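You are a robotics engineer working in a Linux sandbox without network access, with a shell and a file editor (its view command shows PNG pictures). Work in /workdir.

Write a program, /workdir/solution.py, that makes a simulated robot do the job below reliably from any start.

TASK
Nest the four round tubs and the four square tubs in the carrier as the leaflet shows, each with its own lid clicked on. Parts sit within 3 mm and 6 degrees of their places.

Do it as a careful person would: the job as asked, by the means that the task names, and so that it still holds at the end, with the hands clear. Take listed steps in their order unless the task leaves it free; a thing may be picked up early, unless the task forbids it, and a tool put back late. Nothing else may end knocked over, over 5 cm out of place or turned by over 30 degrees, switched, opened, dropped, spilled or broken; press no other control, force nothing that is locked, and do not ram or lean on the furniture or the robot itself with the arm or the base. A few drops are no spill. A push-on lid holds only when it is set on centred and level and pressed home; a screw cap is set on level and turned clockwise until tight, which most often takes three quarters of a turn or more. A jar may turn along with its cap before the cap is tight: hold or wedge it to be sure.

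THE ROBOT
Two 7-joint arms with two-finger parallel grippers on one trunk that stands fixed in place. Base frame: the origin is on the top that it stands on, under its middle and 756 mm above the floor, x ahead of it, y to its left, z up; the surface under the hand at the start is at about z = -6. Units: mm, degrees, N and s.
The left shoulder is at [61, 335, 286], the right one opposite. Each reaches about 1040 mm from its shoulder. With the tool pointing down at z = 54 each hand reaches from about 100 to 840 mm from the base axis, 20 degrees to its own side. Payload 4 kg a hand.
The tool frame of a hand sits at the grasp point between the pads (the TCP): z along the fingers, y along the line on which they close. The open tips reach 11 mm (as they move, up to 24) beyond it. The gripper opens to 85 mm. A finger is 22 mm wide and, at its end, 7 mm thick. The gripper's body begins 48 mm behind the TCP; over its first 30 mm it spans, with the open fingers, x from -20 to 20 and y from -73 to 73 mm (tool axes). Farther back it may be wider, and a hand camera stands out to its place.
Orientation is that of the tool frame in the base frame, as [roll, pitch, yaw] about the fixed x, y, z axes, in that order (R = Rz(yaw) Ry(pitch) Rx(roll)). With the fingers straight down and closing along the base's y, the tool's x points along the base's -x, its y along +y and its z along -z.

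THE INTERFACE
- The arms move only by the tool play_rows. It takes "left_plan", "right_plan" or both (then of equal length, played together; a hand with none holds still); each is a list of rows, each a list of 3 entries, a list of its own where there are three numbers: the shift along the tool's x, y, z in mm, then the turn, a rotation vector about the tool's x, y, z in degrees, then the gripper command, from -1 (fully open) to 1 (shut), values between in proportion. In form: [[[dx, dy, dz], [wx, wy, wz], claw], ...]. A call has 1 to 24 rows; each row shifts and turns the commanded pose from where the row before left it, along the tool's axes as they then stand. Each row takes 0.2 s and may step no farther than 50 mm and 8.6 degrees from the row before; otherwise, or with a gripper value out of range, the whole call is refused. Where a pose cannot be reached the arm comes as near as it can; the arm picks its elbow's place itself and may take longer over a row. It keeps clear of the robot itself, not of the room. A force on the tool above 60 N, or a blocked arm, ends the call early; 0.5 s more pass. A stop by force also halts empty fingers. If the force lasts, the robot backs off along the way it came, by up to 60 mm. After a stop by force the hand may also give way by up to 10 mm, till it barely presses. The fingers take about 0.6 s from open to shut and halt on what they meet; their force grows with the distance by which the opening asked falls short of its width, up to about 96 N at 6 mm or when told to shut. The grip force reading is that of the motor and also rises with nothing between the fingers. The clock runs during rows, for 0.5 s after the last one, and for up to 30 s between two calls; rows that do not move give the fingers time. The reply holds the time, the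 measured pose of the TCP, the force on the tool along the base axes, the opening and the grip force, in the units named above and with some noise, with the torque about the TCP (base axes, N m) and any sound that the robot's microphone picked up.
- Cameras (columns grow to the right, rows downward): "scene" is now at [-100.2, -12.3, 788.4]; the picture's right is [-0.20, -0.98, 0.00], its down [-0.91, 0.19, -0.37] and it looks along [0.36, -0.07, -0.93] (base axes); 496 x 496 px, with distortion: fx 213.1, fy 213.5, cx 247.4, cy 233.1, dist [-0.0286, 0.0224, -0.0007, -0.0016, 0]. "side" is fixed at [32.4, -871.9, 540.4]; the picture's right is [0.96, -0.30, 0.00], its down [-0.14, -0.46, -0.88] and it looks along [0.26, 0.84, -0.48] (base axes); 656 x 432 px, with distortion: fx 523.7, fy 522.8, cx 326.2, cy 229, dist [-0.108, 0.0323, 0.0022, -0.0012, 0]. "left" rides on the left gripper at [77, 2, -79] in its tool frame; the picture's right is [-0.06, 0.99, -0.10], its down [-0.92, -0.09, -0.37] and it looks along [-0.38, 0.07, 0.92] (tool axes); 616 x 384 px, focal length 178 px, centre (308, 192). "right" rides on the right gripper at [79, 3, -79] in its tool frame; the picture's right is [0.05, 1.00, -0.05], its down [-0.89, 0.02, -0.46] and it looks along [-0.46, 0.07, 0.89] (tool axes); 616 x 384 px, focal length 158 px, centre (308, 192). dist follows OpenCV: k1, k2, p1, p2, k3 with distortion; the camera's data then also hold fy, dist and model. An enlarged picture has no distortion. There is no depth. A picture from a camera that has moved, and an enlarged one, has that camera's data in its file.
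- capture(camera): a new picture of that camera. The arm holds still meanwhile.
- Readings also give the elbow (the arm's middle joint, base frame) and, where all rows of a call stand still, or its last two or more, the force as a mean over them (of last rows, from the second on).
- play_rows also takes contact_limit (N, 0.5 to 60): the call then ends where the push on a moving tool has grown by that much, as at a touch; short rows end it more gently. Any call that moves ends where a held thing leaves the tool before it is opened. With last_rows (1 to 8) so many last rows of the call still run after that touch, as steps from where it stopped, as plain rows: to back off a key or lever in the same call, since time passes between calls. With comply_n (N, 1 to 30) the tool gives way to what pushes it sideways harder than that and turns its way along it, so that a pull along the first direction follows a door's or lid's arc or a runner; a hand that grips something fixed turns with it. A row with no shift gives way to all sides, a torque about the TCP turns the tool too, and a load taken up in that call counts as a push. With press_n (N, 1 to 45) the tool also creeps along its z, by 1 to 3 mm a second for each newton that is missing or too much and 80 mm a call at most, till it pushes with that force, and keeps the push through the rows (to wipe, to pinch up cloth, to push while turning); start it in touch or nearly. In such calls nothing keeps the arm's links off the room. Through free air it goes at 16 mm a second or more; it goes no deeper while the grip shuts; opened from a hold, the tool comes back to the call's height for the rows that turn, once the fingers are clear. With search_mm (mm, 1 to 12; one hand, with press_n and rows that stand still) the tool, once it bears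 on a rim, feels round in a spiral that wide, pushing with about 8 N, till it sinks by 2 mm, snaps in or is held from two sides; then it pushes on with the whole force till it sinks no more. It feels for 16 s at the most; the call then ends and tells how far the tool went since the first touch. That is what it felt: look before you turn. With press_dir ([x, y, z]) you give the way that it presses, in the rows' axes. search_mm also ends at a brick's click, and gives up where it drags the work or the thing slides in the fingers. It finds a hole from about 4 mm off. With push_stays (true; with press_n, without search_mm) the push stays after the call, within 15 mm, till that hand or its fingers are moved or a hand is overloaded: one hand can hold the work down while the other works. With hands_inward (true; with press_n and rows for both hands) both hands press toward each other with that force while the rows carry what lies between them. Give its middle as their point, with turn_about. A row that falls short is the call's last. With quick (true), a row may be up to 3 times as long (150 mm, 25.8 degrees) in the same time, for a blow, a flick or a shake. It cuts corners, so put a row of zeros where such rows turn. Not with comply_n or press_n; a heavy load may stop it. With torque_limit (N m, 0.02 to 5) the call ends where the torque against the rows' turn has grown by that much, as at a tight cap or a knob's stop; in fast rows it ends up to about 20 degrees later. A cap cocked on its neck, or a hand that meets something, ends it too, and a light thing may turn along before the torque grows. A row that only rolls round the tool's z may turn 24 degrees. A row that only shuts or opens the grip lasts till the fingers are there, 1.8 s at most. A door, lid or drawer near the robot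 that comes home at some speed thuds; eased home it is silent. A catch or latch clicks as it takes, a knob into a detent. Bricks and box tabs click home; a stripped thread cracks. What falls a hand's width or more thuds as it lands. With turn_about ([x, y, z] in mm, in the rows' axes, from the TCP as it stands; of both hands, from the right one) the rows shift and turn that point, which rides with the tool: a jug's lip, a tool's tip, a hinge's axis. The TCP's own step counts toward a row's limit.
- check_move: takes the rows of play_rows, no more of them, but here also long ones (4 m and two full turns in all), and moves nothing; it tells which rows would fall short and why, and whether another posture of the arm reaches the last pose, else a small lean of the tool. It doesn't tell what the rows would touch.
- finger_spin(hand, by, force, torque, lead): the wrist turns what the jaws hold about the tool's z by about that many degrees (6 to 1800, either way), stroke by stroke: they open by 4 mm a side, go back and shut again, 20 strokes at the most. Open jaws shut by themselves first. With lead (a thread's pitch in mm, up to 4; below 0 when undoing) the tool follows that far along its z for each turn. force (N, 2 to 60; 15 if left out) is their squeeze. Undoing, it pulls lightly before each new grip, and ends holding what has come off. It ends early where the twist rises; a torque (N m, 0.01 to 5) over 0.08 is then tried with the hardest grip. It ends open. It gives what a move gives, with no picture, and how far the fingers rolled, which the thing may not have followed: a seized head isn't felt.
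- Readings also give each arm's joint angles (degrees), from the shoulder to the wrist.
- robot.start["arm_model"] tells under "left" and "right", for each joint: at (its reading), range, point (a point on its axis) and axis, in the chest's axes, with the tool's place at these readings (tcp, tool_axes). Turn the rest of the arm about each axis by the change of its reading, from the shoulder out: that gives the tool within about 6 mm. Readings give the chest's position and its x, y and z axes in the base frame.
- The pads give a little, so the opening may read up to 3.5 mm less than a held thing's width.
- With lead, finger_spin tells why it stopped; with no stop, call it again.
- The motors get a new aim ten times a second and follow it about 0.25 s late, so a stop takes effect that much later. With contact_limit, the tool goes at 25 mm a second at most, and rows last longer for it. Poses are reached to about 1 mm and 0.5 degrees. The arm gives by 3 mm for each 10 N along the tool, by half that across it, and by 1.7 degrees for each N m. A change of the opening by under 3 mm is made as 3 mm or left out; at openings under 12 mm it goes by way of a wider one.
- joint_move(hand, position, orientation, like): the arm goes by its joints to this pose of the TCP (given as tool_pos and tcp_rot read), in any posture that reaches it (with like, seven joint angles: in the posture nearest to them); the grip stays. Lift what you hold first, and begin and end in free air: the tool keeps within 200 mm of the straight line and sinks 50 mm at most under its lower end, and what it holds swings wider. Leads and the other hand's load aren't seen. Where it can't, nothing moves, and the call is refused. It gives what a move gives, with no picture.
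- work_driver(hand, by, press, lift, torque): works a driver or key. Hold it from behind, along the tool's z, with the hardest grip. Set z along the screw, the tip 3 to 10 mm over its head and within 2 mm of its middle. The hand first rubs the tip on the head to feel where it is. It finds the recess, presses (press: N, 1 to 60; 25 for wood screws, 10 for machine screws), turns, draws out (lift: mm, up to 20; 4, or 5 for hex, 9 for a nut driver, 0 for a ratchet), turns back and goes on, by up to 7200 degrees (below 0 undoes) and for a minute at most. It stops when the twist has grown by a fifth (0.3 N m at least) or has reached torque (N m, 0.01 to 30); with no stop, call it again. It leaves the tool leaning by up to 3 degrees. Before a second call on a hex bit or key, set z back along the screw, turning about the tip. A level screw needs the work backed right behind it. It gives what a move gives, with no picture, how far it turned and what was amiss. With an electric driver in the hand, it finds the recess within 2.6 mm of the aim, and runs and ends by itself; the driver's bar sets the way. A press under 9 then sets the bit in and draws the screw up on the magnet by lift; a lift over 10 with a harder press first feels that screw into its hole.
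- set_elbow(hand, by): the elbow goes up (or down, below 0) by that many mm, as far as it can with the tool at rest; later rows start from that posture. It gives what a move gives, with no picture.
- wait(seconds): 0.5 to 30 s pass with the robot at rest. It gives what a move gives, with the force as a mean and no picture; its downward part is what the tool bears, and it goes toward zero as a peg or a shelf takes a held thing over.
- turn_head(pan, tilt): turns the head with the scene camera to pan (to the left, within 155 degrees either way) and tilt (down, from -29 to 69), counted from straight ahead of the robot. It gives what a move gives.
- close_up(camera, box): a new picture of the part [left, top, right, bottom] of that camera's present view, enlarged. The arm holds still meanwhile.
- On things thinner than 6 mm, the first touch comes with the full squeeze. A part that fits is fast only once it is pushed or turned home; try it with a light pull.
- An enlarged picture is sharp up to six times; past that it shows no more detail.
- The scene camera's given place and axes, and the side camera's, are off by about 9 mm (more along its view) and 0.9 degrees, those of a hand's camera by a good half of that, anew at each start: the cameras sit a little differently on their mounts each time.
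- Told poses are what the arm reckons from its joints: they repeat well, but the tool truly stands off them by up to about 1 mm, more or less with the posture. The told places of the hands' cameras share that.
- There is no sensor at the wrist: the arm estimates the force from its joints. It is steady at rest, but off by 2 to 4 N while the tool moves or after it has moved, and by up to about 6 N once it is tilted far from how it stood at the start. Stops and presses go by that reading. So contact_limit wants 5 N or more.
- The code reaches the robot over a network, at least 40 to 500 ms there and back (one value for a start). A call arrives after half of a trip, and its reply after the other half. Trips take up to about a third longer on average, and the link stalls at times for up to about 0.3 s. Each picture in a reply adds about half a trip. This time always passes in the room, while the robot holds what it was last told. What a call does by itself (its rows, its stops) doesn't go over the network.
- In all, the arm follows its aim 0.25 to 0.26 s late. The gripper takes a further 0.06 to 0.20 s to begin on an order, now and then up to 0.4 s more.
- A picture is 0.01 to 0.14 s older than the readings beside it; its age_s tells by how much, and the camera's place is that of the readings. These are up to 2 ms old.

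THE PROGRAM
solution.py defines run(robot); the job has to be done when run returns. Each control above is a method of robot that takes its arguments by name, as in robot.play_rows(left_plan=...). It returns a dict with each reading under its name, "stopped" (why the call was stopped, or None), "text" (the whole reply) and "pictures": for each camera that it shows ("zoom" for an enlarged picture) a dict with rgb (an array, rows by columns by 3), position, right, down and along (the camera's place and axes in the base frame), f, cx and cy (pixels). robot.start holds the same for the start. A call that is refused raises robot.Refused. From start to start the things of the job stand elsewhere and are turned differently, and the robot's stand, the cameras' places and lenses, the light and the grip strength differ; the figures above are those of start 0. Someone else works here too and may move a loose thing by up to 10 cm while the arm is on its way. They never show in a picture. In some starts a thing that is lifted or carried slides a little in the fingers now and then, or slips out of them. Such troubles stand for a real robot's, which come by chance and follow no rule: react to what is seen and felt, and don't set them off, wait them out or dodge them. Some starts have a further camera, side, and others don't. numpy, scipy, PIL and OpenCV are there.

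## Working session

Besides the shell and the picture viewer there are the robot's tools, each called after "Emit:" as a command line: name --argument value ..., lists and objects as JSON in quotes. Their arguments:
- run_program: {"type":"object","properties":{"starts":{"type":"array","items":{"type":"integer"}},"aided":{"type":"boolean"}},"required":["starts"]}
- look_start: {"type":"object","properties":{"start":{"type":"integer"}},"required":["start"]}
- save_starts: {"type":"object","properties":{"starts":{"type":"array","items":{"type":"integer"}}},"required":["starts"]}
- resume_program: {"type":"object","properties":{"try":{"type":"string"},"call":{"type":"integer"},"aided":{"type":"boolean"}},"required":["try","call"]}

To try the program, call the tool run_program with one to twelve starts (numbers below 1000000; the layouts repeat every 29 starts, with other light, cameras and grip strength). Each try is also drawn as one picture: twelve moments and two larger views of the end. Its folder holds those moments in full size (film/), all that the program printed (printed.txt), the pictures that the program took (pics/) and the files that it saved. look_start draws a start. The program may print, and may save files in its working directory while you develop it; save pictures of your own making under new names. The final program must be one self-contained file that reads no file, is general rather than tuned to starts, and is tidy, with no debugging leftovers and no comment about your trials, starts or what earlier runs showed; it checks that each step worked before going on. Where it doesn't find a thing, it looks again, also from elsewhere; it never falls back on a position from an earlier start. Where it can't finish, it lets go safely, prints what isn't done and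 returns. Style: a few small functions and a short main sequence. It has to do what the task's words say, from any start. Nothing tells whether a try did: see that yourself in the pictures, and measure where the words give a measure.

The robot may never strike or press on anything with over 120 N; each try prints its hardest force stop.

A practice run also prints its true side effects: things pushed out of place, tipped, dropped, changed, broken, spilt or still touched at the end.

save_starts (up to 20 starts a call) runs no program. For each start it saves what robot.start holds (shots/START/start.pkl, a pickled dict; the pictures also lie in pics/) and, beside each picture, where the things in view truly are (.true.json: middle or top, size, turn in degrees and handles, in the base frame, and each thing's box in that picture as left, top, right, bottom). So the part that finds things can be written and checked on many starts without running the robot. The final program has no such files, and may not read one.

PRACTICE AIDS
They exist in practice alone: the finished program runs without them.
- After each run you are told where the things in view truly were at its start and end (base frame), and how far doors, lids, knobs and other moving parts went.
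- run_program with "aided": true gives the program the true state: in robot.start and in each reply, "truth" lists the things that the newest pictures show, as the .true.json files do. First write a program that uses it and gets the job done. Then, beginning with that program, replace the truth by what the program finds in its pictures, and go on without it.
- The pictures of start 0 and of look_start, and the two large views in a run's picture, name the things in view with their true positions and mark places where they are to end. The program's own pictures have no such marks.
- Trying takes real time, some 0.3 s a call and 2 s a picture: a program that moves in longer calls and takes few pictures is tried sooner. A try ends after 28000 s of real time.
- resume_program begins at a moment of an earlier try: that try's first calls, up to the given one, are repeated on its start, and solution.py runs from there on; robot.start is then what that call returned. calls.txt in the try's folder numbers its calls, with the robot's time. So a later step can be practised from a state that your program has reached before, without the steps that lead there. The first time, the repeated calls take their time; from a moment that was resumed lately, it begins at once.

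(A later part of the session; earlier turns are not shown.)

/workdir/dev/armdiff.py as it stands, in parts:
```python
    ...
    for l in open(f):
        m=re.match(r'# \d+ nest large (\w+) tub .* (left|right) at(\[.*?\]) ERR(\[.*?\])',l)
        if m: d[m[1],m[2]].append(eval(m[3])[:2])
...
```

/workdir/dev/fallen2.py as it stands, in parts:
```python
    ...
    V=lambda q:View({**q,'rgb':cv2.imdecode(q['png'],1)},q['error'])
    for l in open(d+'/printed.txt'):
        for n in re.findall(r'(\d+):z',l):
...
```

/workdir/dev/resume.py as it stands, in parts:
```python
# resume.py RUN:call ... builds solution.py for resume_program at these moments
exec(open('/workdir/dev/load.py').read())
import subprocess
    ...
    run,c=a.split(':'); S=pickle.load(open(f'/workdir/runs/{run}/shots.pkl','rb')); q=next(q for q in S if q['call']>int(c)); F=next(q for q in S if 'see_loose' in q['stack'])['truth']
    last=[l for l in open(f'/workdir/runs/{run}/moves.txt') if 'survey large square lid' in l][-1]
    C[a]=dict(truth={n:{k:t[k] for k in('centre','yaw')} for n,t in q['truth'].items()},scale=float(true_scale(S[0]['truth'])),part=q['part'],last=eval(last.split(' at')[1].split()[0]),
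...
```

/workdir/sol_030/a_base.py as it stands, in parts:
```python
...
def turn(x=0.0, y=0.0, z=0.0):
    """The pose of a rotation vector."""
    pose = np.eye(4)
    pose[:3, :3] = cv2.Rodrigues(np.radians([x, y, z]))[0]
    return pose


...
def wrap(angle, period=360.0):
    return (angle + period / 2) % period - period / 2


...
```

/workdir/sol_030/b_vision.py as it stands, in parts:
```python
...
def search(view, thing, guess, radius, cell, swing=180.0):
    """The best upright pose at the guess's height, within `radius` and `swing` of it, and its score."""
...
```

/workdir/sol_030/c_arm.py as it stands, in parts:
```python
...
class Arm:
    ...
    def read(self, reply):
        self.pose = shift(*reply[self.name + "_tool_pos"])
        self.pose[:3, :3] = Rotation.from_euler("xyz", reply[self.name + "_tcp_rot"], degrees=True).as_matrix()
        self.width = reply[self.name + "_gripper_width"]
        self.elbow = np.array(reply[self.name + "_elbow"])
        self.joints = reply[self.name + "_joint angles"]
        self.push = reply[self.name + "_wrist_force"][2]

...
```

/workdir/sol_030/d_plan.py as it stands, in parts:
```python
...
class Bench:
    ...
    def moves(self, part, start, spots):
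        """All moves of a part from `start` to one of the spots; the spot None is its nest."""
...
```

```bash
cd /workdir && grep -v '^#' runs/030_start113/moves.txt | awk '($1>=300 && $1<=310){print $1,$4,$5,$7,$8,$12}' | cut -c1-150; cat > /tmp/t.py <<'E'
exec(open('/workdir/dev/load.py').read())
import re
R={'round':[],'square':[]}
for f in sorted(glob.glob('/workdir/runs/02[34]*/moves.txt')+glob.glob('/workdir/runs/030*/moves.txt')):
    if 'Stopped' in open(f.replace('moves.txt','printed.txt')).read(): continue
    H={'round':[],'square':[]}
    for l in open(f):
        w=l.split()
        if w[0]!='#': arm=w[2]; yaw=eval(w[5])[2]; continue
        if w[2:4]==['nest','large'] and 'at[' in l:
            at=np.array(eval(re.search(r'at(\[.*?\])',l).group(1)))[:2]; m=re.search(r'ERR(\[.*?\])',l)
            H[w[4]].append((w[5],arm,yaw,at,np.array(eval(m.group(1)))[:2] if m else None,float(w[6])))
    for k,h in H.items():
        t=[x for x in h if x[0]=='tub']; L=[x for x in h if x[0]=='lid']; a,b=t[-2],t[-1]; Rz=turn(z=b[2])[:2,:2]
        if k=='round': print(f.split('/')[3],a[1],b[1],L[-1][1],'dyaw %4.0f %4.0f'%(wrap(b[2]-a[2]),wrap(L[-1][2]-b[2])),'empty',(a[4]@Rz).round(1),'loaded',(b[4]@Rz).round(1),b[5],'lid',(L[-1][4]@Rz).round(1),'moved',((L[-1][3]-L[-1][4]-b[3]+b[4])@Rz).round(1),len(L))
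E
python3 /tmp/t.py
```

```text
300 line<lower<feel_down<lower_freely<travel<go<pick_u [297.5,-261.9,97.9] F[1.2,1.2,0.0] w0.0 ([299,-263,29.0],-127,0)
302 line<lower<feel_down<lower_freely<pick_up<carry<fi [299.2,-263.1,80.4] F[-0.4,1.4,-1.5] w0.0 ([299,-263,29.0],-127,0)
304 line<lower<feel_down<lower_freely<grasp<pick_up<ca [298,-262.7,70.3] F[2,0.8,-1.2] w0.0 ([299,-263,29.0],-127,0)
305 line<settle<grasp<pick_up<carry<fit<<lambda><persi [299.3,-262.8,71.9] F[1.2,1.1,-1.8] w0.0 ([299,-263,29.0],-127,0)
306 line<lower<feel_down<lower_freely<grasp<pick_up<ca [298.7,-262.8,51.4] F[0.8,1,-0.4] w0.0 ([299,-263,29.0],-127,0)
307 jaws<grasp<pick_up<carry<fit<<lambda><persist [298.7,-262.8,51.8] F[0.9,1.5,1.5] w8.0 ([298,-262,29.0],-127,0)
308 line<lift<pick_up<carry<fit<<lambda><persist [298.9,-262.5,66.8] F[0.4,0.5,-0.7] w8.0 ([298,-262,43.0],-123,1)
309 line<rise<pick_up<carry<fit<<lambda><persist [298.3,-262.9,157.0] F[0.5,2.2,-3.0] w8.0 ([293,-222,7.0],-132,0)
023_start2 r r r dyaw    0    0 empty [-1.2  0.3] loaded [-1.7  0.3] 0.73 lid [-0.7  0.6] moved [-0.9 -0.3] 1
023_start21 l l l dyaw    0    0 empty [0.3 1.8] loaded [-0.1  0.8] 0.76 lid [0.3 0.8] moved [0. 0.] 1
023_start28 r r r dyaw    0   -0 empty [0.4 1.2] loaded [0.4 1.6] 0.66 lid [0.3 0.7] moved [0.6 1.3] 2
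023_start34 r r r dyaw    0    0 empty [-0.6  0.9] loaded [0.2 0.8] 0.75 lid [0.1 0.6] moved [0. 0.] 2
023_start35 l l l dyaw    0   -0 empty [-0.7 -0.1] loaded [-0.5  0. ] 0.81 lid [ 0.2 -0.9] moved [-1.2  0.8] 1
023_start42 l r r dyaw  105   -0 empty [ 0.5 -0.2] loaded [ 0.7 -0.3] 0.73 lid [ 0.9 -0.3] moved [ 0. -0.] 1
023_start53 l r r dyaw   90   -0 empty [0.1 0.3] loaded [0.5 0.3] 0.79 lid [0.5 0.4] moved [-0.  0.] 2
023_start9 r r r dyaw    0    0 empty [1.  0.3] loaded [0.7 0.7] 0.76 lid [0.3 0.7] moved [-0. -0.] 1
024_start26 l l l dyaw    0   -0 empty [-0.5 -0.7] loaded [-0.6 -0.8] 0.78 lid [0.1 0. ] moved [-0.7 -0.7] 1
024_start39 l r r dyaw   45    0 empty [-0.5 -0.3] loaded [0.5 0.7] 0.73 lid [1.3 0.6] moved [-1.4  0.4] 1
024_start49 l l l dyaw  -90   90 empty [-0.2 -1.1] loaded [-0.2 -0.2] 0.72 lid [-0.6 -0.8] moved [0.  1.4] 2
024_start58 r l l dyaw -120    0 empty [-0.3 -0.5] loaded [-0.6 -0.4] 0.78 lid [-0.2 -0.8] moved [-0.9  0.5] 1
024_start62 r l l dyaw -135   -0 empty [-0.3 -1. ] loaded [-0.5 -0.2] 0.73 lid [-0.1 -0.1] moved [-0.4 -0.9] 1
024_start65 l r r dyaw   75   -0 empty [-0.1 -1.4] loaded [ 0.1 -0.7] 0.79 lid [ 0.8 -0.2] moved [-0.8 -0.6] 1
024_start66 r r r dyaw    0    0 empty [-0.3 -0.5] loaded [-0.2 -0.5] 0.74 lid [ 0.  -0.1] moved [-0.6 -0.8] 1
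024_start73 l l l dyaw    1   -0 empty [ 0.7 -0.5] loaded [ 0.6 -0.4] 0.79 lid [1.2 0.2] moved [-1.  -0.3] 1
024_start74 l r r dyaw   90    0 empty [-0.7 -0.4] loaded [ 0.  -0.3] 0.77 lid [ 0.2 -0.3] moved [ 0. -0.] 1
024_start76 l l l dyaw   -0    0 empty [0.9 0. ] loaded [ 0.3 -0.6] 0.72 lid [ 0.4 -0.2] moved [ 0.5 -0.9] 1
024_start81 r l l dyaw -120    0 empty [ 0.9 -0.4] loaded [-1.1 -0.1] 0.73 lid [-0.6  0.2] moved [-1.4 -0.3] 1
030_start112 r r r dyaw   -0    0 empty [-0.6 -0.2] loaded [-0.4 -0.2] 0.68 lid [-0.5  0.2] moved [-0. -0.] 1
030_start113 r l l dyaw  -75    0 empty [0.6 0.5] loaded [-0.5  0.8] 0.71 lid [0.  0.8] moved [-0.7  0.7] 1
030_start114 l r r dyaw   90   -0 empty [0.2 0.7] loaded [-0.6 -0.1] 0.72 lid [0.7 0.2] moved [-2.2 -0.5] 1
030_start115 r r r dyaw    0    0 empty [0.5 0.4] loaded [0.7 0. ] 0.77 lid [1.  0.8] moved [-0.6 -1.3] 1
030_start116 r l l dyaw -120    0 empty [-1.  -0.1] loaded [ 0.4 -0.3] 0.8 lid [0.3 0.1] moved [0. 0.] 1
030_start117 r l l dyaw  -90   -0 empty [ 0.9 -1.3] loaded [-0.3 -1.1] 0.77 lid [-0.9 -0.8] moved [ 1.4 -0.4] 2
030_start118 r r r dyaw    0    0 empty [-0.1 -0.1] loaded [-0.3 -0.2] 0.8 lid [-0.3  0.1] moved [ 0.3 -1. ] 3
030_start119 l r r dyaw   90    0 empty [0.8 0.3] loaded [1.2 0.4] 0.81 lid [1.4 0.7] moved [ 0. -0.] 1
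030_start120 r l l dyaw    0    0 empty [0.3 0.3] loaded [0.5 1.6] 0.71 lid [0.3 1.7] moved [-0. -0.] 1
030_start121 r r r dyaw    0    0 empty [-0.4  0.1] loaded [-0.2 -0.1] 0.82 lid [-0.1 -0.3] moved [-0.3  0.9] 2
030_start122 l l l dyaw   -1    1 empty [-0.1  1. ] loaded [0.2 1.6] 0.77 lid [-0.1  0.7] moved [-0.3  1.4] 1
030_start123 l r r dyaw   75   -0 empty [-0.4  0.5] loaded [-0.9 -1.3] 0.8 lid [-0.4 -1.3] moved [-0.8 -0.6] 2
```

Emit:
run_program --starts '[124,125,126,127,128,129,130,131,132,133,134,135]' --aided true

```text
start 124: the program ran to its end; ended at 1350 s after 888 calls; force stops 0; side effects: none; picture: runs/031_start124/film.png
truly, at the start (base frame, mm): tub carrier middle [329.0, -77.0, 4.0], turned 143.0 degrees; tiny round tub middle [350.0, 329.0, 25.0], turned -149.0 degrees; small round tub middle [278.0, 127.0, 34.0], turned -176.0 degrees; medium round tub middle [348.0, 158.0, 43.0], turned -91.0 degrees; large round tub middle [464.0, 165.0, 52.0], turned -49.0 degrees; tiny square tub middle [256.0, -505.0, 25.0], turned 14.0 degrees; small square tub middle [249.0, -343.0, 34.0], turned 71.0 degrees; medium square tub middle [334.0, -330.0, 43.0], turned 178.0 degrees; large square tub middle [463.0, -353.0, 52.0], turned -97.0 degrees; tiny round lid middle [254.0, 342.0, 23.0], turned 29.0 degrees; small round lid middle [238.0, 242.0, 23.0], turned 2.0 degrees; medium round lid middle [336.0, -440.0, 23.0], turned 142.0 degrees; large round lid middle [445.0, -483.0, 23.0], turned -123.0 degrees; tiny square lid middle [365.0, -531.0, 23.0], turned -159.0 degrees; small square lid middle [232.0, -429.0, 23.0], turned 161.0 degrees; medium square lid middle [346.0, 254.0, 23.0], turned -98.0 degrees
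truly, at the end (base frame, mm): tub carrier middle [329.0, -77.0, 4.0], turned 143.0 degrees; tiny round tub middle [373.0, -111.0, 18.0], turned -141.0 degrees; small round tub middle [373.0, -111.0, 24.0], turned 177.0 degrees; medium round tub middle [372.0, -111.0, 30.0], turned -113.0 degrees; large round tub middle [373.0, -110.0, 37.0], turned -57.0 degrees; tiny square tub middle [286.0, -45.0, 18.0], turned 144.0 degrees; small square tub middle [287.0, -46.0, 24.0], turned 144.0 degrees; medium square tub middle [286.0, -45.0, 30.0], turned 144.0 degrees; large square tub middle [286.0, -45.0, 37.0], turned -37.0 degrees; tiny round lid middle [373.0, -111.0, 33.0], turned 23.0 degrees; small round lid middle [373.0, -111.0, 49.0], turned -79.0 degrees; medium round lid middle [372.0, -111.0, 64.0], turned -165.0 degrees; large round lid middle [373.0, -110.0, 80.0], turned -118.0 degrees; small square lid middle [287.0, -46.0, 49.0], turned -126.0 degrees; medium square lid middle [286.0, -45.0, 64.0], turned -126.0 degrees; large square lid middle [286.0, -45.0, 80.0], turned 53.0 degrees
tiny square tub: it is not where it was
END 1.1 1.1 1.5 1.5 1.8 1.8 1.8 1.8 0.5 0.5 0.5 1.8 1.8 0.5 0.5
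real 1963 cpu 59 pics 167

start 125: the program ran to its end; ended at 1752 s after 1165 calls; force stops 0; side effects: none; picture: runs/031_start125/film.png
truly, at the start (base frame, mm): tub carrier middle [276.0, 31.0, 2.0], turned -116.0 degrees; tiny round tub middle [325.0, 432.0, 24.0], turned 21.0 degrees; small round tub middle [215.0, 258.0, 34.0], turned 97.0 degrees; medium round tub middle [336.0, 240.0, 43.0], turned 166.0 degrees; large round tub middle [422.0, 275.0, 52.0], turned -174.0 degrees; tiny square tub middle [196.0, 406.0, 24.0], turned 95.0 degrees; small square tub middle [235.0, -200.0, 34.0], turned 27.0 degrees; medium square tub middle [351.0, -170.0, 43.0], turned 98.0 degrees; large square tub middle [454.0, -142.0, 52.0], turned -68.0 degrees; tiny round lid middle [389.0, -356.0, 22.0], turned -50.0 degrees; small round lid middle [210.0, 337.0, 22.0], turned 63.0 degrees; medium round lid middle [365.0, -281.0, 22.0], turned 11.0 degrees; large round lid middle [479.0, -281.0, 22.0], turned -23.0 degrees; tiny square lid middle [283.0, -363.0, 22.0], turned -3.0 degrees; small square lid middle [270.0, -284.0, 22.0], turned 106.0 degrees; medium square lid middle [306.0, 354.0, 22.0], turned -90.0 degrees
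truly, at the end (base frame, mm): tub carrier middle [276.0, 31.0, 2.0], turned -116.0 degrees; tiny round tub middle [301.0, 80.0, 17.0], turned 83.0 degrees; small round tub middle [301.0, 79.0, 23.0], turned 73.0 degrees; medium round tub middle [301.0, 80.0, 30.0], turned 171.0 degrees; large round tub middle [301.0, 80.0, 36.0], turned -170.0 degrees; tiny square tub middle [252.0, -19.0, 17.0], turned -26.0 degrees; small square tub middle [253.0, -19.0, 23.0], turned -26.0 degrees; medium square tub middle [252.0, -19.0, 30.0], turned 154.0 degrees; large square tub middle [252.0, -19.0, 36.0], turned -26.0 degrees; tiny round lid middle [301.0, 80.0, 33.0], turned -30.0 degrees; small round lid middle [301.0, 79.0, 49.0], turned 84.0 degrees; medium round lid middle [301.0, 80.0, 65.0], turned 31.0 degrees; large round lid middle [301.0, 80.0, 81.0], turned 11.0 degrees; tiny square lid middle [252.0, -19.0, 33.0], turned -26.0 degrees; small square lid middle [253.0, -19.0, 49.0], turned 64.0 degrees; medium square lid middle [252.0, -19.0, 65.0], turned 154.0 degrees
! 829 l ['travel', 'go'] ud', 'stopped in row 5 (left hand): the held thing left the tool; the commanded pose is now the measured one']
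medium square lid: it slipped out of the fingers
medium square lid: it does not go over the rim
! 960 r ['travel', 'go'] ['stopped in row 8 (right hand): the held thing left the tool; the commanded pose is now the measured one']
medium square lid: it slipped out of the fingers
END 1.4 1.4 1.4 1.4 2.3 2.3 1.4 1.4 0.6 0.6 0.6 1.6 1.6 0.6 0.6
real 2349 cpu 78 pics 209

start 126: the program ran to its end; ended at 1423 s after 941 calls; force stops 0; side effects: none; picture: runs/031_start126/film.png
truly, at the start (base frame, mm): tub carrier middle [233.0, -169.0, 5.0], turned 121.0 degrees; tiny round tub middle [422.0, 198.0, 27.0], turned 5.0 degrees; small round tub middle [279.0, 32.0, 36.0], turned 7.0 degrees; medium round tub middle [356.0, 28.0, 45.0], turned 163.0 degrees; large round tub middle [404.0, -426.0, 54.0], turned 55.0 degrees; tiny square tub middle [300.0, 229.0, 27.0], turned -139.0 degrees; small square tub middle [197.0, -371.0, 36.0], turned 82.0 degrees; medium square tub middle [313.0, -391.0, 45.0], turned 90.0 degrees; large square tub middle [468.0, 22.0, 54.0], turned -79.0 degrees; tiny round lid middle [296.0, -575.0, 25.0], turned 153.0 degrees; small round lid middle [275.0, 108.0, 25.0], turned 59.0 degrees; medium round lid middle [364.0, 125.0, 25.0], turned 166.0 degrees; large round lid middle [389.0, -528.0, 25.0], turned -91.0 degrees; tiny square lid middle [205.0, -541.0, 25.0], turned 44.0 degrees; small square lid middle [170.0, -455.0, 25.0], turned 66.0 degrees; medium square lid middle [271.0, -480.0, 25.0], turned 149.0 degrees
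truly, at the end (base frame, mm): tub carrier middle [232.0, -169.0, 5.0], turned 121.0 degrees; tiny round tub middle [260.0, -216.0, 19.0], turned -52.0 degrees; small round tub middle [260.0, -216.0, 25.0], turned -8.0 degrees; medium round tub middle [261.0, -218.0, 32.0], turned 133.0 degrees; large round tub middle [260.0, -216.0, 38.0], turned 40.0 degrees; tiny square tub middle [203.0, -123.0, 19.0], turned -150.0 degrees; small square tub middle [203.0, -123.0, 25.0], turned -150.0 degrees; medium square tub middle [204.0, -124.0, 32.0], turned 120.0 degrees; large square tub middle [204.0, -123.0, 38.0], turned -59.0 degrees; tiny round lid middle [260.0, -216.0, 35.0], turned 35.0 degrees; small round lid middle [260.0, -216.0, 50.0], turned 30.0 degrees; medium round lid middle [261.0, -218.0, 65.0], turned 123.0 degrees; large round lid middle [260.0, -216.0, 81.0], turned -30.0 degrees; tiny square lid middle [203.0, -123.0, 35.0], turned 30.0 degrees; small square lid middle [203.0, -123.0, 50.0], turned 120.0 degrees; medium square lid middle [204.0, -124.0, 65.0], turned -60.0 degrees
medium square tub: it is not where it was
! 522 r ['travel', 'go']  as the arm can: row 15 (row 15: joint 1 at its end (1 is at the shoulder); short by 4.0 mm and 0.0 degrees)']
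! 523 r ['line', 'settle'] r as the arm can: row 1 (row 1: joint 1 at its end (1 is at the shoulder); short by 30.0 mm and 1.0 degrees)']
tiny round lid: the right hand does not get to its place
! 525 r ['travel', 'go'] r as the arm can: row 4 (row 4: joint 1 at its end (1 is at the shoulder); short by 10.0 mm and 5.0 degrees)']
! 526 r ['line', 'settle'] r as the arm can: row 2 (row 2: joint 1 at its end (1 is at the shoulder); short by 12.0 mm and 5.0 degrees)']
tiny round lid: the right hand does not get to its place
END 0.8 0.8 3.0 3.0 0.8 0.8 0.8 0.8 0.3 1.2 1.2 1.2 1.2 1.2 1.2
real 1977 cpu 69 pics 184

start 127: the program ran to its end; ended at 1193 s after 867 calls; force stops 0; side effects: none; picture: runs/031_start127/film.png
truly, at the start (base frame, mm): tub carrier middle [348.0, 14.0, 8.0], turned -90.0 degrees; tiny round tub middle [312.0, 440.0, 30.0], turned 117.0 degrees; small round tub middle [445.0, -173.0, 39.0], turned -76.0 degrees; medium round tub middle [365.0, -175.0, 48.0], turned 140.0 degrees; large round tub middle [243.0, 237.0, 57.0], turned 46.0 degrees; tiny square tub middle [357.0, -374.0, 30.0], turned 102.0 degrees; small square tub middle [418.0, 232.0, 39.0], turned -61.0 degrees; medium square tub middle [330.0, 241.0, 48.0], turned 1.0 degrees; large square tub middle [244.0, -194.0, 57.0], turned -15.0 degrees; tiny round lid middle [440.0, -343.0, 27.0], turned 44.0 degrees; small round lid middle [452.0, -259.0, 27.0], turned 155.0 degrees; medium round lid middle [343.0, 331.0, 27.0], turned 1.0 degrees; large round lid middle [226.0, -323.0, 27.0], turned 156.0 degrees; tiny square lid middle [412.0, 435.0, 27.0], turned -99.0 degrees; small square lid middle [429.0, 334.0, 27.0], turned -122.0 degrees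; medium square lid middle [348.0, -292.0, 27.0], turned -173.0 degrees
truly, at the end (base frame, mm): tub carrier middle [348.0, 13.0, 8.0], turned -90.0 degrees; tiny round tub middle [348.0, 69.0, 22.0], turned -134.0 degrees; small round tub middle [348.0, 69.0, 28.0], turned -17.0 degrees; medium round tub middle [348.0, 68.0, 34.0], turned 171.0 degrees; large round tub middle [349.0, 68.0, 41.0], turned 31.0 degrees; tiny square tub middle [348.0, -41.0, 22.0], turned -179.0 degrees; small square tub middle [348.0, -41.0, 28.0], turned -179.0 degrees; medium square tub middle [347.0, -42.0, 34.0], turned -90.0 degrees; large square tub middle [347.0, -41.0, 41.0], turned 0.0 degrees; tiny round lid middle [348.0, 69.0, 38.0], turned 28.0 degrees; small round lid middle [348.0, 69.0, 53.0], turned 169.0 degrees; medium round lid middle [348.0, 68.0, 68.0], turned -44.0 degrees; large round lid middle [349.0, 68.0, 84.0], turned 155.0 degrees; tiny square lid middle [348.0, -41.0, 37.0], turned -90.0 degrees; small square lid middle [348.0, -41.0, 53.0], turned 91.0 degrees; medium square lid middle [347.0, -42.0, 68.0], turned 180.0 degrees
END 1.1 1.1 0.6 0.6 1.6 1.6 1.6 1.6 1.1 1.1 1.1 0.4 0.4 0.4 0.4
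real 1684 cpu 59 pics 158

start 128: the program ran to its end; ended at 1410 s after 975 calls; force stops 0; side effects: none; picture: runs/031_start128/film.png
truly, at the start (base frame, mm): tub carrier middle [295.0, 269.0, 7.0], turned -51.0 degrees; tiny round tub middle [136.0, 684.0, 29.0], turned 149.0 degrees; small round tub middle [150.0, 469.0, 38.0], turned 114.0 degrees; medium round tub middle [255.0, 487.0, 48.0], turned -54.0 degrees; large round tub middle [363.0, 502.0, 58.0], turned 6.0 degrees; tiny square tub middle [264.0, 705.0, 29.0], turned 153.0 degrees; small square tub middle [210.0, 22.0, 38.0], turned 122.0 degrees; medium square tub middle [296.0, 26.0, 48.0], turned -80.0 degrees; large square tub middle [411.0, 16.0, 58.0], turned 2.0 degrees; tiny round lid middle [320.0, -184.0, 26.0], turned -71.0 degrees; small round lid middle [130.0, 593.0, 26.0], turned -166.0 degrees; medium round lid middle [292.0, -72.0, 26.0], turned 116.0 degrees; large round lid middle [352.0, 645.0, 26.0], turned -132.0 degrees; tiny square lid middle [193.0, -173.0, 26.0], turned -75.0 degrees; small square lid middle [197.0, -69.0, 26.0], turned 146.0 degrees; medium square lid middle [250.0, 600.0, 26.0], turned -67.0 degrees
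truly, at the end (base frame, mm): tub carrier middle [295.0, 269.0, 7.0], turned -51.0 degrees; tiny round tub middle [259.0, 314.0, 22.0], turned 161.0 degrees; small round tub middle [259.0, 315.0, 29.0], turned 51.0 degrees; medium round tub middle [258.0, 315.0, 36.0], turned -105.0 degrees; large round tub middle [259.0, 315.0, 42.0], turned -61.0 degrees; tiny square tub middle [333.0, 223.0, 22.0], turned 129.0 degrees; small square tub middle [333.0, 223.0, 29.0], turned 128.0 degrees; medium square tub middle [333.0, 223.0, 36.0], turned -51.0 degrees; large square tub middle [333.0, 223.0, 42.0], turned 39.0 degrees; tiny round lid middle [259.0, 314.0, 39.0], turned -14.0 degrees; small round lid middle [259.0, 315.0, 56.0], turned 99.0 degrees; medium round lid middle [258.0, 315.0, 73.0], turned 142.0 degrees; large round lid middle [259.0, 315.0, 89.0], turned 86.0 degrees; tiny square lid middle [333.0, 223.0, 39.0], turned -141.0 degrees; small square lid middle [333.0, 223.0, 56.0], turned 128.0 degrees; medium square lid middle [333.0, 223.0, 73.0], turned -141.0 degrees
small round tub: it is not where it was
END 1.1 1.1 0.2 0.2 1.1 1.1 1.4 1.4 0.9 0.9 0.9 0.9 0.9 0.9 0.9
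real 1968 cpu 77 pics 181

start 129: the program ran to its end; ended at 1141 s after 890 calls; force stops 0; side effects: none; picture: runs/031_start129/film.png
truly, at the start (base frame, mm): tub carrier middle [340.0, -91.0, 6.0], turned -5.0 degrees; tiny round tub middle [161.0, -461.0, 29.0], turned -66.0 degrees; small round tub middle [241.0, 184.0, 39.0], turned 141.0 degrees; medium round tub middle [353.0, 159.0, 48.0], turned -66.0 degrees; large round tub middle [436.0, 133.0, 57.0], turned -175.0 degrees; tiny square tub middle [281.0, -503.0, 29.0], turned -36.0 degrees; small square tub middle [181.0, -267.0, 39.0], turned -13.0 degrees; medium square tub middle [290.0, -254.0, 48.0], turned 84.0 degrees; large square tub middle [391.0, -306.0, 57.0], turned 135.0 degrees; tiny round lid middle [367.0, 383.0, 27.0], turned 165.0 degrees; small round lid middle [254.0, 263.0, 27.0], turned 162.0 degrees; medium round lid middle [353.0, 297.0, 27.0], turned 148.0 degrees; large round lid middle [384.0, -433.0, 27.0], turned -98.0 degrees; tiny square lid middle [270.0, 365.0, 27.0], turned 127.0 degrees; small square lid middle [172.0, -379.0, 27.0], turned 131.0 degrees; medium square lid middle [283.0, -378.0, 27.0], turned 80.0 degrees
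truly, at the end (base frame, mm): tub carrier middle [340.0, -91.0, 6.0], turned -5.0 degrees; tiny round tub middle [287.0, -87.0, 20.0], turned -144.0 degrees; small round tub middle [287.0, -87.0, 27.0], turned 75.0 degrees; medium round tub middle [288.0, -87.0, 33.0], turned -117.0 degrees; large round tub middle [287.0, -86.0, 39.0], turned 179.0 degrees; tiny square tub middle [393.0, -95.0, 20.0], turned -94.0 degrees; small square tub middle [393.0, -95.0, 27.0], turned -4.0 degrees; medium square tub middle [394.0, -95.0, 33.0], turned 86.0 degrees; large square tub middle [393.0, -95.0, 39.0], turned 86.0 degrees; tiny round lid middle [287.0, -87.0, 36.0], turned -158.0 degrees; small round lid middle [287.0, -87.0, 51.0], turned 109.0 degrees; medium round lid middle [288.0, -87.0, 67.0], turned 82.0 degrees; large round lid middle [287.0, -86.0, 82.0], turned -89.0 degrees; tiny square lid middle [393.0, -95.0, 36.0], turned -4.0 degrees; small square lid middle [393.0, -95.0, 51.0], turned 176.0 degrees; medium square lid middle [394.0, -95.0, 67.0], turned 86.0 degrees
END 0.8 0.8 1.9 1.9 1.0 1.0 1.0 1.0 1.0 0.8 0.8 1.0 1.0 1.0 1.0
real 1679 cpu 64 pics 171

start 130: the program ran to its end; ended at 1263 s after 853 calls; force stops 0; side effects: none; picture: runs/031_start130/film.png
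truly, at the start (base frame, mm): tub carrier middle [284.0, 139.0, 11.0], turned -23.0 degrees; tiny round tub middle [359.0, 11.0, 32.0], turned -112.0 degrees; small round tub middle [202.0, -172.0, 41.0], turned 179.0 degrees; medium round tub middle [339.0, -178.0, 50.0], turned -52.0 degrees; large round tub middle [433.0, -176.0, 59.0], turned -150.0 degrees; tiny square tub middle [397.0, 374.0, 32.0], turned -109.0 degrees; small square tub middle [325.0, 590.0, 41.0], turned -83.0 degrees; medium square tub middle [412.0, 573.0, 50.0], turned -69.0 degrees; large square tub middle [538.0, 543.0, 59.0], turned 31.0 degrees; tiny round lid middle [338.0, 398.0, 30.0], turned -117.0 degrees; small round lid middle [203.0, -100.0, 30.0], turned -4.0 degrees; medium round lid middle [398.0, 455.0, 30.0], turned 140.0 degrees; large round lid middle [524.0, 405.0, 30.0], turned -101.0 degrees; tiny square lid middle [236.0, -19.0, 30.0], turned -22.0 degrees; small square lid middle [319.0, 503.0, 30.0], turned -41.0 degrees; medium square lid middle [302.0, -74.0, 30.0], turned -95.0 degrees
truly, at the end (base frame, mm): tub carrier middle [284.0, 140.0, 11.0], turned -23.0 degrees; tiny round tub middle [234.0, 162.0, 25.0], turned -48.0 degrees; small round tub middle [234.0, 162.0, 31.0], turned -144.0 degrees; medium round tub middle [235.0, 161.0, 37.0], turned -13.0 degrees; large round tub middle [234.0, 161.0, 44.0], turned -97.0 degrees; tiny square tub middle [332.0, 119.0, 25.0], turned -112.0 degrees; small square tub middle [333.0, 118.0, 31.0], turned -112.0 degrees; medium square tub middle [334.0, 119.0, 37.0], turned -112.0 degrees; large square tub middle [333.0, 119.0, 44.0], turned -23.0 degrees; tiny round lid middle [234.0, 162.0, 40.0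], turned -141.0 degrees; small round lid middle [234.0, 162.0, 56.0], turned 63.0 degrees; medium round lid middle [235.0, 161.0, 71.0], turned 133.0 degrees; large round lid middle [234.0, 161.0, 86.0], turned -109.0 degrees; tiny square lid middle [332.0, 119.0, 40.0], turned -22.0 degrees; small square lid middle [333.0, 118.0, 56.0], turned -112.0 degrees; medium square lid middle [334.0, 119.0, 71.0], turned -22.0 degrees
medium round tub: it is not where it was
END 0.6 0.6 0.4 0.4 1.2 1.2 1.2 1.2 0.4 0.6 0.6 1.1 1.1 1.4 1.4
real 1780 cpu 71 pics 177

start 131: the program ran to its end; ended at 1676 s after 1001 calls; force stops 0; side effects: none; picture: runs/031_start131/film.png
truly, at the start (base frame, mm): tub carrier middle [278.0, 247.0, 5.0], turned 150.0 degrees; tiny round tub middle [291.0, -164.0, 26.0], turned -145.0 degrees; small round tub middle [184.0, 483.0, 36.0], turned 144.0 degrees; medium round tub middle [267.0, 500.0, 46.0], turned -116.0 degrees; large round tub middle [375.0, 492.0, 56.0], turned 6.0 degrees; tiny square tub middle [280.0, 675.0, 26.0], turned 123.0 degrees; small square tub middle [225.0, 40.0, 36.0], turned 95.0 degrees; medium square tub middle [304.0, 27.0, 46.0], turned 90.0 degrees; large square tub middle [400.0, 21.0, 56.0], turned 179.0 degrees; tiny round lid middle [220.0, -127.0, 24.0], turned -173.0 degrees; small round lid middle [173.0, 574.0, 24.0], turned 58.0 degrees; medium round lid middle [261.0, 599.0, 24.0], turned -8.0 degrees; large round lid middle [354.0, 630.0, 24.0], turned 139.0 degrees; tiny square lid middle [158.0, 661.0, 24.0], turned 84.0 degrees; small square lid middle [192.0, -63.0, 24.0], turned 16.0 degrees; medium square lid middle [301.0, -79.0, 24.0], turned 90.0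 degrees
truly, at the end (base frame, mm): tub carrier middle [278.0, 247.0, 5.0], turned 150.0 degrees; tiny round tub middle [329.0, 219.0, 20.0], turned 158.0 degrees; small round tub middle [328.0, 218.0, 27.0], turned 98.0 degrees; medium round tub middle [329.0, 218.0, 34.0], turned 168.0 degrees; large round tub middle [329.0, 218.0, 41.0], turned -39.0 degrees; tiny square tub middle [228.0, 276.0, 20.0], turned 60.0 degrees; small square tub middle [228.0, 276.0, 27.0], turned 60.0 degrees; medium square tub middle [228.0, 276.0, 34.0], turned 59.0 degrees; large square tub middle [228.0, 277.0, 41.0], turned 150.0 degrees; tiny round lid middle [329.0, 219.0, 38.0], turned -139.0 degrees; small round lid middle [328.0, 218.0, 54.0], turned -33.0 degrees; medium round lid middle [329.0, 218.0, 71.0], turned -102.0 degrees; large round lid middle [329.0, 218.0, 88.0], turned 6.0 degrees; tiny square lid middle [228.0, 276.0, 37.0], turned -30.0 degrees; small square lid middle [228.0, 276.0, 54.0], turned -31.0 degrees; medium square lid middle [228.0, 276.0, 71.0], turned 150.0 degrees
END 0.5 0.5 0.5 0.5 1.2 1.2 1.5 1.5 1.2 1.2 1.2 1.2 1.2 1.2 1.2
real 2217 cpu 66 pics 173

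start 132: the program ran to its end; ended at 1186 s after 857 calls; force stops 0; side effects: none; picture: runs/031_start132/film.png
truly, at the start (base frame, mm): tub carrier middle [320.0, -2.0, 11.0], turned 99.0 degrees; tiny round tub middle [260.0, 383.0, 32.0], turned 11.0 degrees; small round tub middle [275.0, 192.0, 42.0], turned 44.0 degrees; medium round tub middle [352.0, 217.0, 51.0], turned -141.0 degrees; large round tub middle [455.0, 230.0, 60.0], turned -175.0 degrees; tiny square tub middle [382.0, -431.0, 32.0], turned 108.0 degrees; small square tub middle [241.0, -239.0, 42.0], turned -123.0 degrees; medium square tub middle [365.0, -235.0, 51.0], turned -56.0 degrees; large square tub middle [461.0, -218.0, 60.0], turned 102.0 degrees; tiny round lid middle [356.0, 385.0, 30.0], turned 54.0 degrees; small round lid middle [257.0, -325.0, 30.0], turned 102.0 degrees; medium round lid middle [344.0, 312.0, 30.0], turned 10.0 degrees; large round lid middle [453.0, -366.0, 30.0], turned 47.0 degrees; tiny square lid middle [272.0, -427.0, 30.0], turned 27.0 degrees; small square lid middle [267.0, 279.0, 30.0], turned 10.0 degrees; medium square lid middle [349.0, -338.0, 30.0], turned 163.0 degrees
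truly, at the end (base frame, mm): tub carrier middle [320.0, -2.0, 11.0], turned 99.0 degrees; tiny round tub middle [328.0, -58.0, 26.0], turned 7.0 degrees; small round tub middle [328.0, -58.0, 32.0], turned 7.0 degrees; medium round tub middle [328.0, -57.0, 39.0], turned -176.0 degrees; large round tub middle [328.0, -57.0, 45.0], turned 149.0 degrees; tiny square tub middle [312.0, 52.0, 26.0], turned -171.0 degrees; small square tub middle [311.0, 53.0, 32.0], turned -171.0 degrees; medium square tub middle [310.0, 52.0, 39.0], turned -82.0 degrees; large square tub middle [311.0, 53.0, 45.0], turned 99.0 degrees; tiny round lid middle [328.0, -58.0, 42.0], turned -25.0 degrees; small round lid middle [328.0, -58.0, 58.0], turned 126.0 degrees; medium round lid middle [328.0, -57.0, 73.0], turned -41.0 degrees; large round lid middle [328.0, -57.0, 89.0], turned 55.0 degrees; tiny square lid middle [312.0, 52.0, 42.0], turned 9.0 degrees; small square lid middle [311.0, 53.0, 58.0], turned 8.0 degrees; medium square lid middle [310.0, 52.0, 73.0], turned -81.0 degrees
END 0.8 0.8 0.8 0.8 1.6 1.6 1.6 1.6 0.6 1.5 1.5 0.6 0.6 0.8 0.8
real 1644 cpu 61 pics 164

start 133: the program ran to its end; ended at 1249 s after 960 calls; force stops 0; side effects: none; picture: runs/031_start133/film.png
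truly, at the start (base frame, mm): tub carrier middle [296.0, 215.0, 5.0], turned -28.0 degrees; tiny round tub middle [374.0, -168.0, 28.0], turned 103.0 degrees; small round tub middle [379.0, 39.0, 38.0], turned 164.0 degrees; medium round tub middle [290.0, 14.0, 47.0], turned 8.0 degrees; large round tub middle [167.0, 9.0, 56.0], turned 26.0 degrees; tiny square tub middle [385.0, 539.0, 28.0], turned 1.0 degrees; small square tub middle [483.0, 333.0, 38.0], turned 160.0 degrees; medium square tub middle [380.0, 351.0, 47.0], turned -92.0 degrees; large square tub middle [273.0, 399.0, 56.0], turned -107.0 degrees; tiny round lid middle [293.0, -147.0, 26.0], turned 51.0 degrees; small round lid middle [460.0, 421.0, 26.0], turned -30.0 degrees; medium round lid middle [393.0, 467.0, 26.0], turned 117.0 degrees; large round lid middle [287.0, 514.0, 26.0], turned -97.0 degrees; tiny square lid middle [496.0, 523.0, 26.0], turned 143.0 degrees; small square lid middle [404.0, -49.0, 26.0], turned 117.0 degrees; medium square lid middle [289.0, -76.0, 26.0], turned -93.0 degrees
truly, at the end (base frame, mm): tub carrier middle [296.0, 215.0, 5.0], turned -28.0 degrees; tiny round tub middle [249.0, 240.0, 19.0], turned 152.0 degrees; small round tub middle [250.0, 239.0, 25.0], turned -104.0 degrees; medium round tub middle [250.0, 240.0, 31.0], turned 70.0 degrees; large round tub middle [249.0, 240.0, 38.0], turned 73.0 degrees; tiny square tub middle [344.0, 188.0, 19.0], turned -27.0 degrees; small square tub middle [343.0, 187.0, 25.0], turned 62.0 degrees; medium square tub middle [344.0, 188.0, 31.0], turned -118.0 degrees; large square tub middle [343.0, 189.0, 38.0], turned -118.0 degrees; tiny round lid middle [249.0, 240.0, 35.0], turned 127.0 degrees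; small round lid middle [250.0, 239.0, 50.0], turned -12.0 degrees; medium round lid middle [250.0, 240.0, 65.0], turned 74.0 degrees; large round lid middle [249.0, 240.0, 81.0], turned -154.0 degrees; tiny square lid middle [344.0, 188.0, 35.0], turned 153.0 degrees; small square lid middle [343.0, 187.0, 50.0], turned 152.0 degrees; medium square lid middle [343.0, 188.0, 65.0], turned -28.0 degrees
END 0.7 0.7 1.6 1.6 2.1 2.1 0.7 0.7 0.9 1.7 1.8 2.8 2.8 1.7 1.7
real 1826 cpu 71 pics 169

start 134: the program ran to its end; ended at 1121 s after 853 calls; force stops 0; side effects: none; picture: runs/031_start134/film.png
truly, at the start (base frame, mm): tub carrier middle [374.0, 221.0, 4.0], turned 76.0 degrees; tiny round tub middle [217.0, -11.0, 27.0], turned 164.0 degrees; small round tub middle [194.0, -167.0, 37.0], turned -146.0 degrees; medium round tub middle [273.0, -201.0, 46.0], turned 176.0 degrees; large round tub middle [368.0, -214.0, 55.0], turned -45.0 degrees; tiny square tub middle [413.0, 388.0, 27.0], turned -98.0 degrees; small square tub middle [370.0, 597.0, 37.0], turned -134.0 degrees; medium square tub middle [447.0, 561.0, 46.0], turned -131.0 degrees; large square tub middle [544.0, 523.0, 55.0], turned -140.0 degrees; tiny round lid middle [343.0, -10.0, 25.0], turned -147.0 degrees; small round lid middle [199.0, -71.0, 25.0], turned -8.0 degrees; medium round lid middle [422.0, 465.0, 25.0], turned 32.0 degrees; large round lid middle [428.0, -78.0, 25.0], turned -44.0 degrees; tiny square lid middle [311.0, 419.0, 25.0], turned 49.0 degrees; small square lid middle [329.0, 526.0, 25.0], turned -118.0 degrees; medium square lid middle [321.0, -91.0, 25.0], turned 58.0 degrees
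truly, at the end (base frame, mm): tub carrier middle [374.0, 221.0, 4.0], turned 76.0 degrees; tiny round tub middle [360.0, 167.0, 19.0], turned 149.0 degrees; small round tub middle [360.0, 166.0, 25.0], turned -160.0 degrees; medium round tub middle [360.0, 166.0, 32.0], turned -153.0 degrees; large round tub middle [360.0, 166.0, 38.0], turned -1.0 degrees; tiny square tub middle [387.0, 274.0, 19.0], turned -102.0 degrees; small square tub middle [387.0, 274.0, 25.0], turned -13.0 degrees; medium square tub middle [387.0, 274.0, 32.0], turned -103.0 degrees; large square tub middle [387.0, 275.0, 38.0], turned 167.0 degrees; tiny round lid middle [360.0, 167.0, 35.0], turned -132.0 degrees; small round lid middle [360.0, 166.0, 51.0], turned -8.0 degrees; medium round lid middle [360.0, 166.0, 67.0], turned -12.0 degrees; large round lid middle [360.0, 166.0, 83.0], turned -27.0 degrees; tiny square lid middle [387.0, 274.0, 35.0], turned 78.0 degrees; small square lid middle [387.0, 274.0, 51.0], turned 167.0 degrees; medium square lid middle [387.0, 274.0, 67.0], turned 77.0 degrees
END 0.6 0.6 0.6 0.6 0.6 0.6 0.7 0.7 0.8 1.7 1.7 1.7 1.7 1.7 1.7
real 1549 cpu 58 pics 158

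start 135: the program ran to its end; ended at 1086 s after 896 calls; force stops 0; side effects: none; picture: runs/031_start135/film.png
truly, at the start (base frame, mm): tub carrier middle [374.0, -15.0, 7.0], turned -40.0 degrees; tiny round tub middle [330.0, -451.0, 28.0], turned -47.0 degrees; small round tub middle [433.0, -261.0, 38.0], turned -7.0 degrees; medium round tub middle [356.0, -239.0, 47.0], turned -161.0 degrees; large round tub middle [253.0, -276.0, 57.0], turned -41.0 degrees; tiny square tub middle [291.0, 388.0, 28.0], turned -153.0 degrees; small square tub middle [399.0, 216.0, 38.0], turned 100.0 degrees; medium square tub middle [303.0, 206.0, 47.0], turned 10.0 degrees; large square tub middle [208.0, 193.0, 57.0], turned -81.0 degrees; tiny round lid middle [436.0, -439.0, 26.0], turned -117.0 degrees; small round lid middle [460.0, -326.0, 26.0], turned 101.0 degrees; medium round lid middle [364.0, -365.0, 26.0], turned -90.0 degrees; large round lid middle [260.0, -378.0, 26.0], turned 3.0 degrees; tiny square lid middle [371.0, 381.0, 26.0], turned 109.0 degrees; small square lid middle [394.0, 294.0, 26.0], turned -58.0 degrees; medium square lid middle [302.0, 309.0, 26.0], turned -96.0 degrees
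truly, at the end (base frame, mm): tub carrier middle [374.0, -15.0, 7.0], turned -40.0 degrees; tiny round tub middle [329.0, 21.0, 22.0], turned 47.0 degrees; small round tub middle [330.0, 21.0, 28.0], turned 101.0 degrees; medium round tub middle [329.0, 22.0, 35.0], turned -157.0 degrees; large round tub middle [329.0, 22.0, 42.0], turned -21.0 degrees; tiny square tub middle [419.0, -52.0, 22.0], turned -129.0 degrees; small square tub middle [419.0, -52.0, 28.0], turned 141.0 degrees; medium square tub middle [418.0, -51.0, 35.0], turned -39.0 degrees; large square tub middle [418.0, -52.0, 42.0], turned -129.0 degrees; tiny round lid middle [329.0, 21.0, 38.0], turned -40.0 degrees; small round lid middle [330.0, 21.0, 55.0], turned 165.0 degrees; medium round lid middle [329.0, 22.0, 72.0], turned -40.0 degrees; large round lid middle [329.0, 22.0, 88.0], turned 67.0 degrees; tiny square lid middle [419.0, -53.0, 38.0], turned 141.0 degrees; small square lid middle [419.0, -52.0, 55.0], turned -40.0 degrees; medium square lid middle [418.0, -51.0, 72.0], turned -129.0 degrees
END 0.6 0.6 0.6 0.6 1.4 1.4 1.4 1.4 0.5 1.4 1.4 0.6 0.6 0.6 0.9
real 1605 cpu 67 pics 165
```

```bash
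cd /workdir && cat dev/build.sh && ls && ls runs 2>/dev/null | tail -30
```

```text
#!/bin/sh
# dev build: with recorder and notes. "final": without.
cd /workdir
python3 - "$1" <<'P'
import glob,sys,re
src='\n\n\n'.join(open(f).read().strip('\n') for f in sorted(glob.glob('sol/*.py')))+'\n'
src=re.sub(r'(?m)^ *note\(.*\n','',src) if sys.argv[1]=='final' else src+open('dev/hook.py').read()
open('solution.py','w').write(src)
P
python3 -m py_compile solution.py && wc -l solution.py
__pycache__
dev
exp
pics
runs
shots
sol
sol_017
sol_018
sol_024
sol_028
sol_029
sol_030
solution.py
start0
view
029_start106
029_start107
029_start108
029_start109
029_start110
029_start111
030_start112
030_start113
030_start114
030_start115
030_start116
030_start117
030_start118
030_start119
030_start120
030_start121
030_start122
030_start123
031_start124
031_start125
031_start126
031_start127
031_start128
031_start129
031_start130
031_start131
031_start132
031_start133
031_start134
031_start135
```

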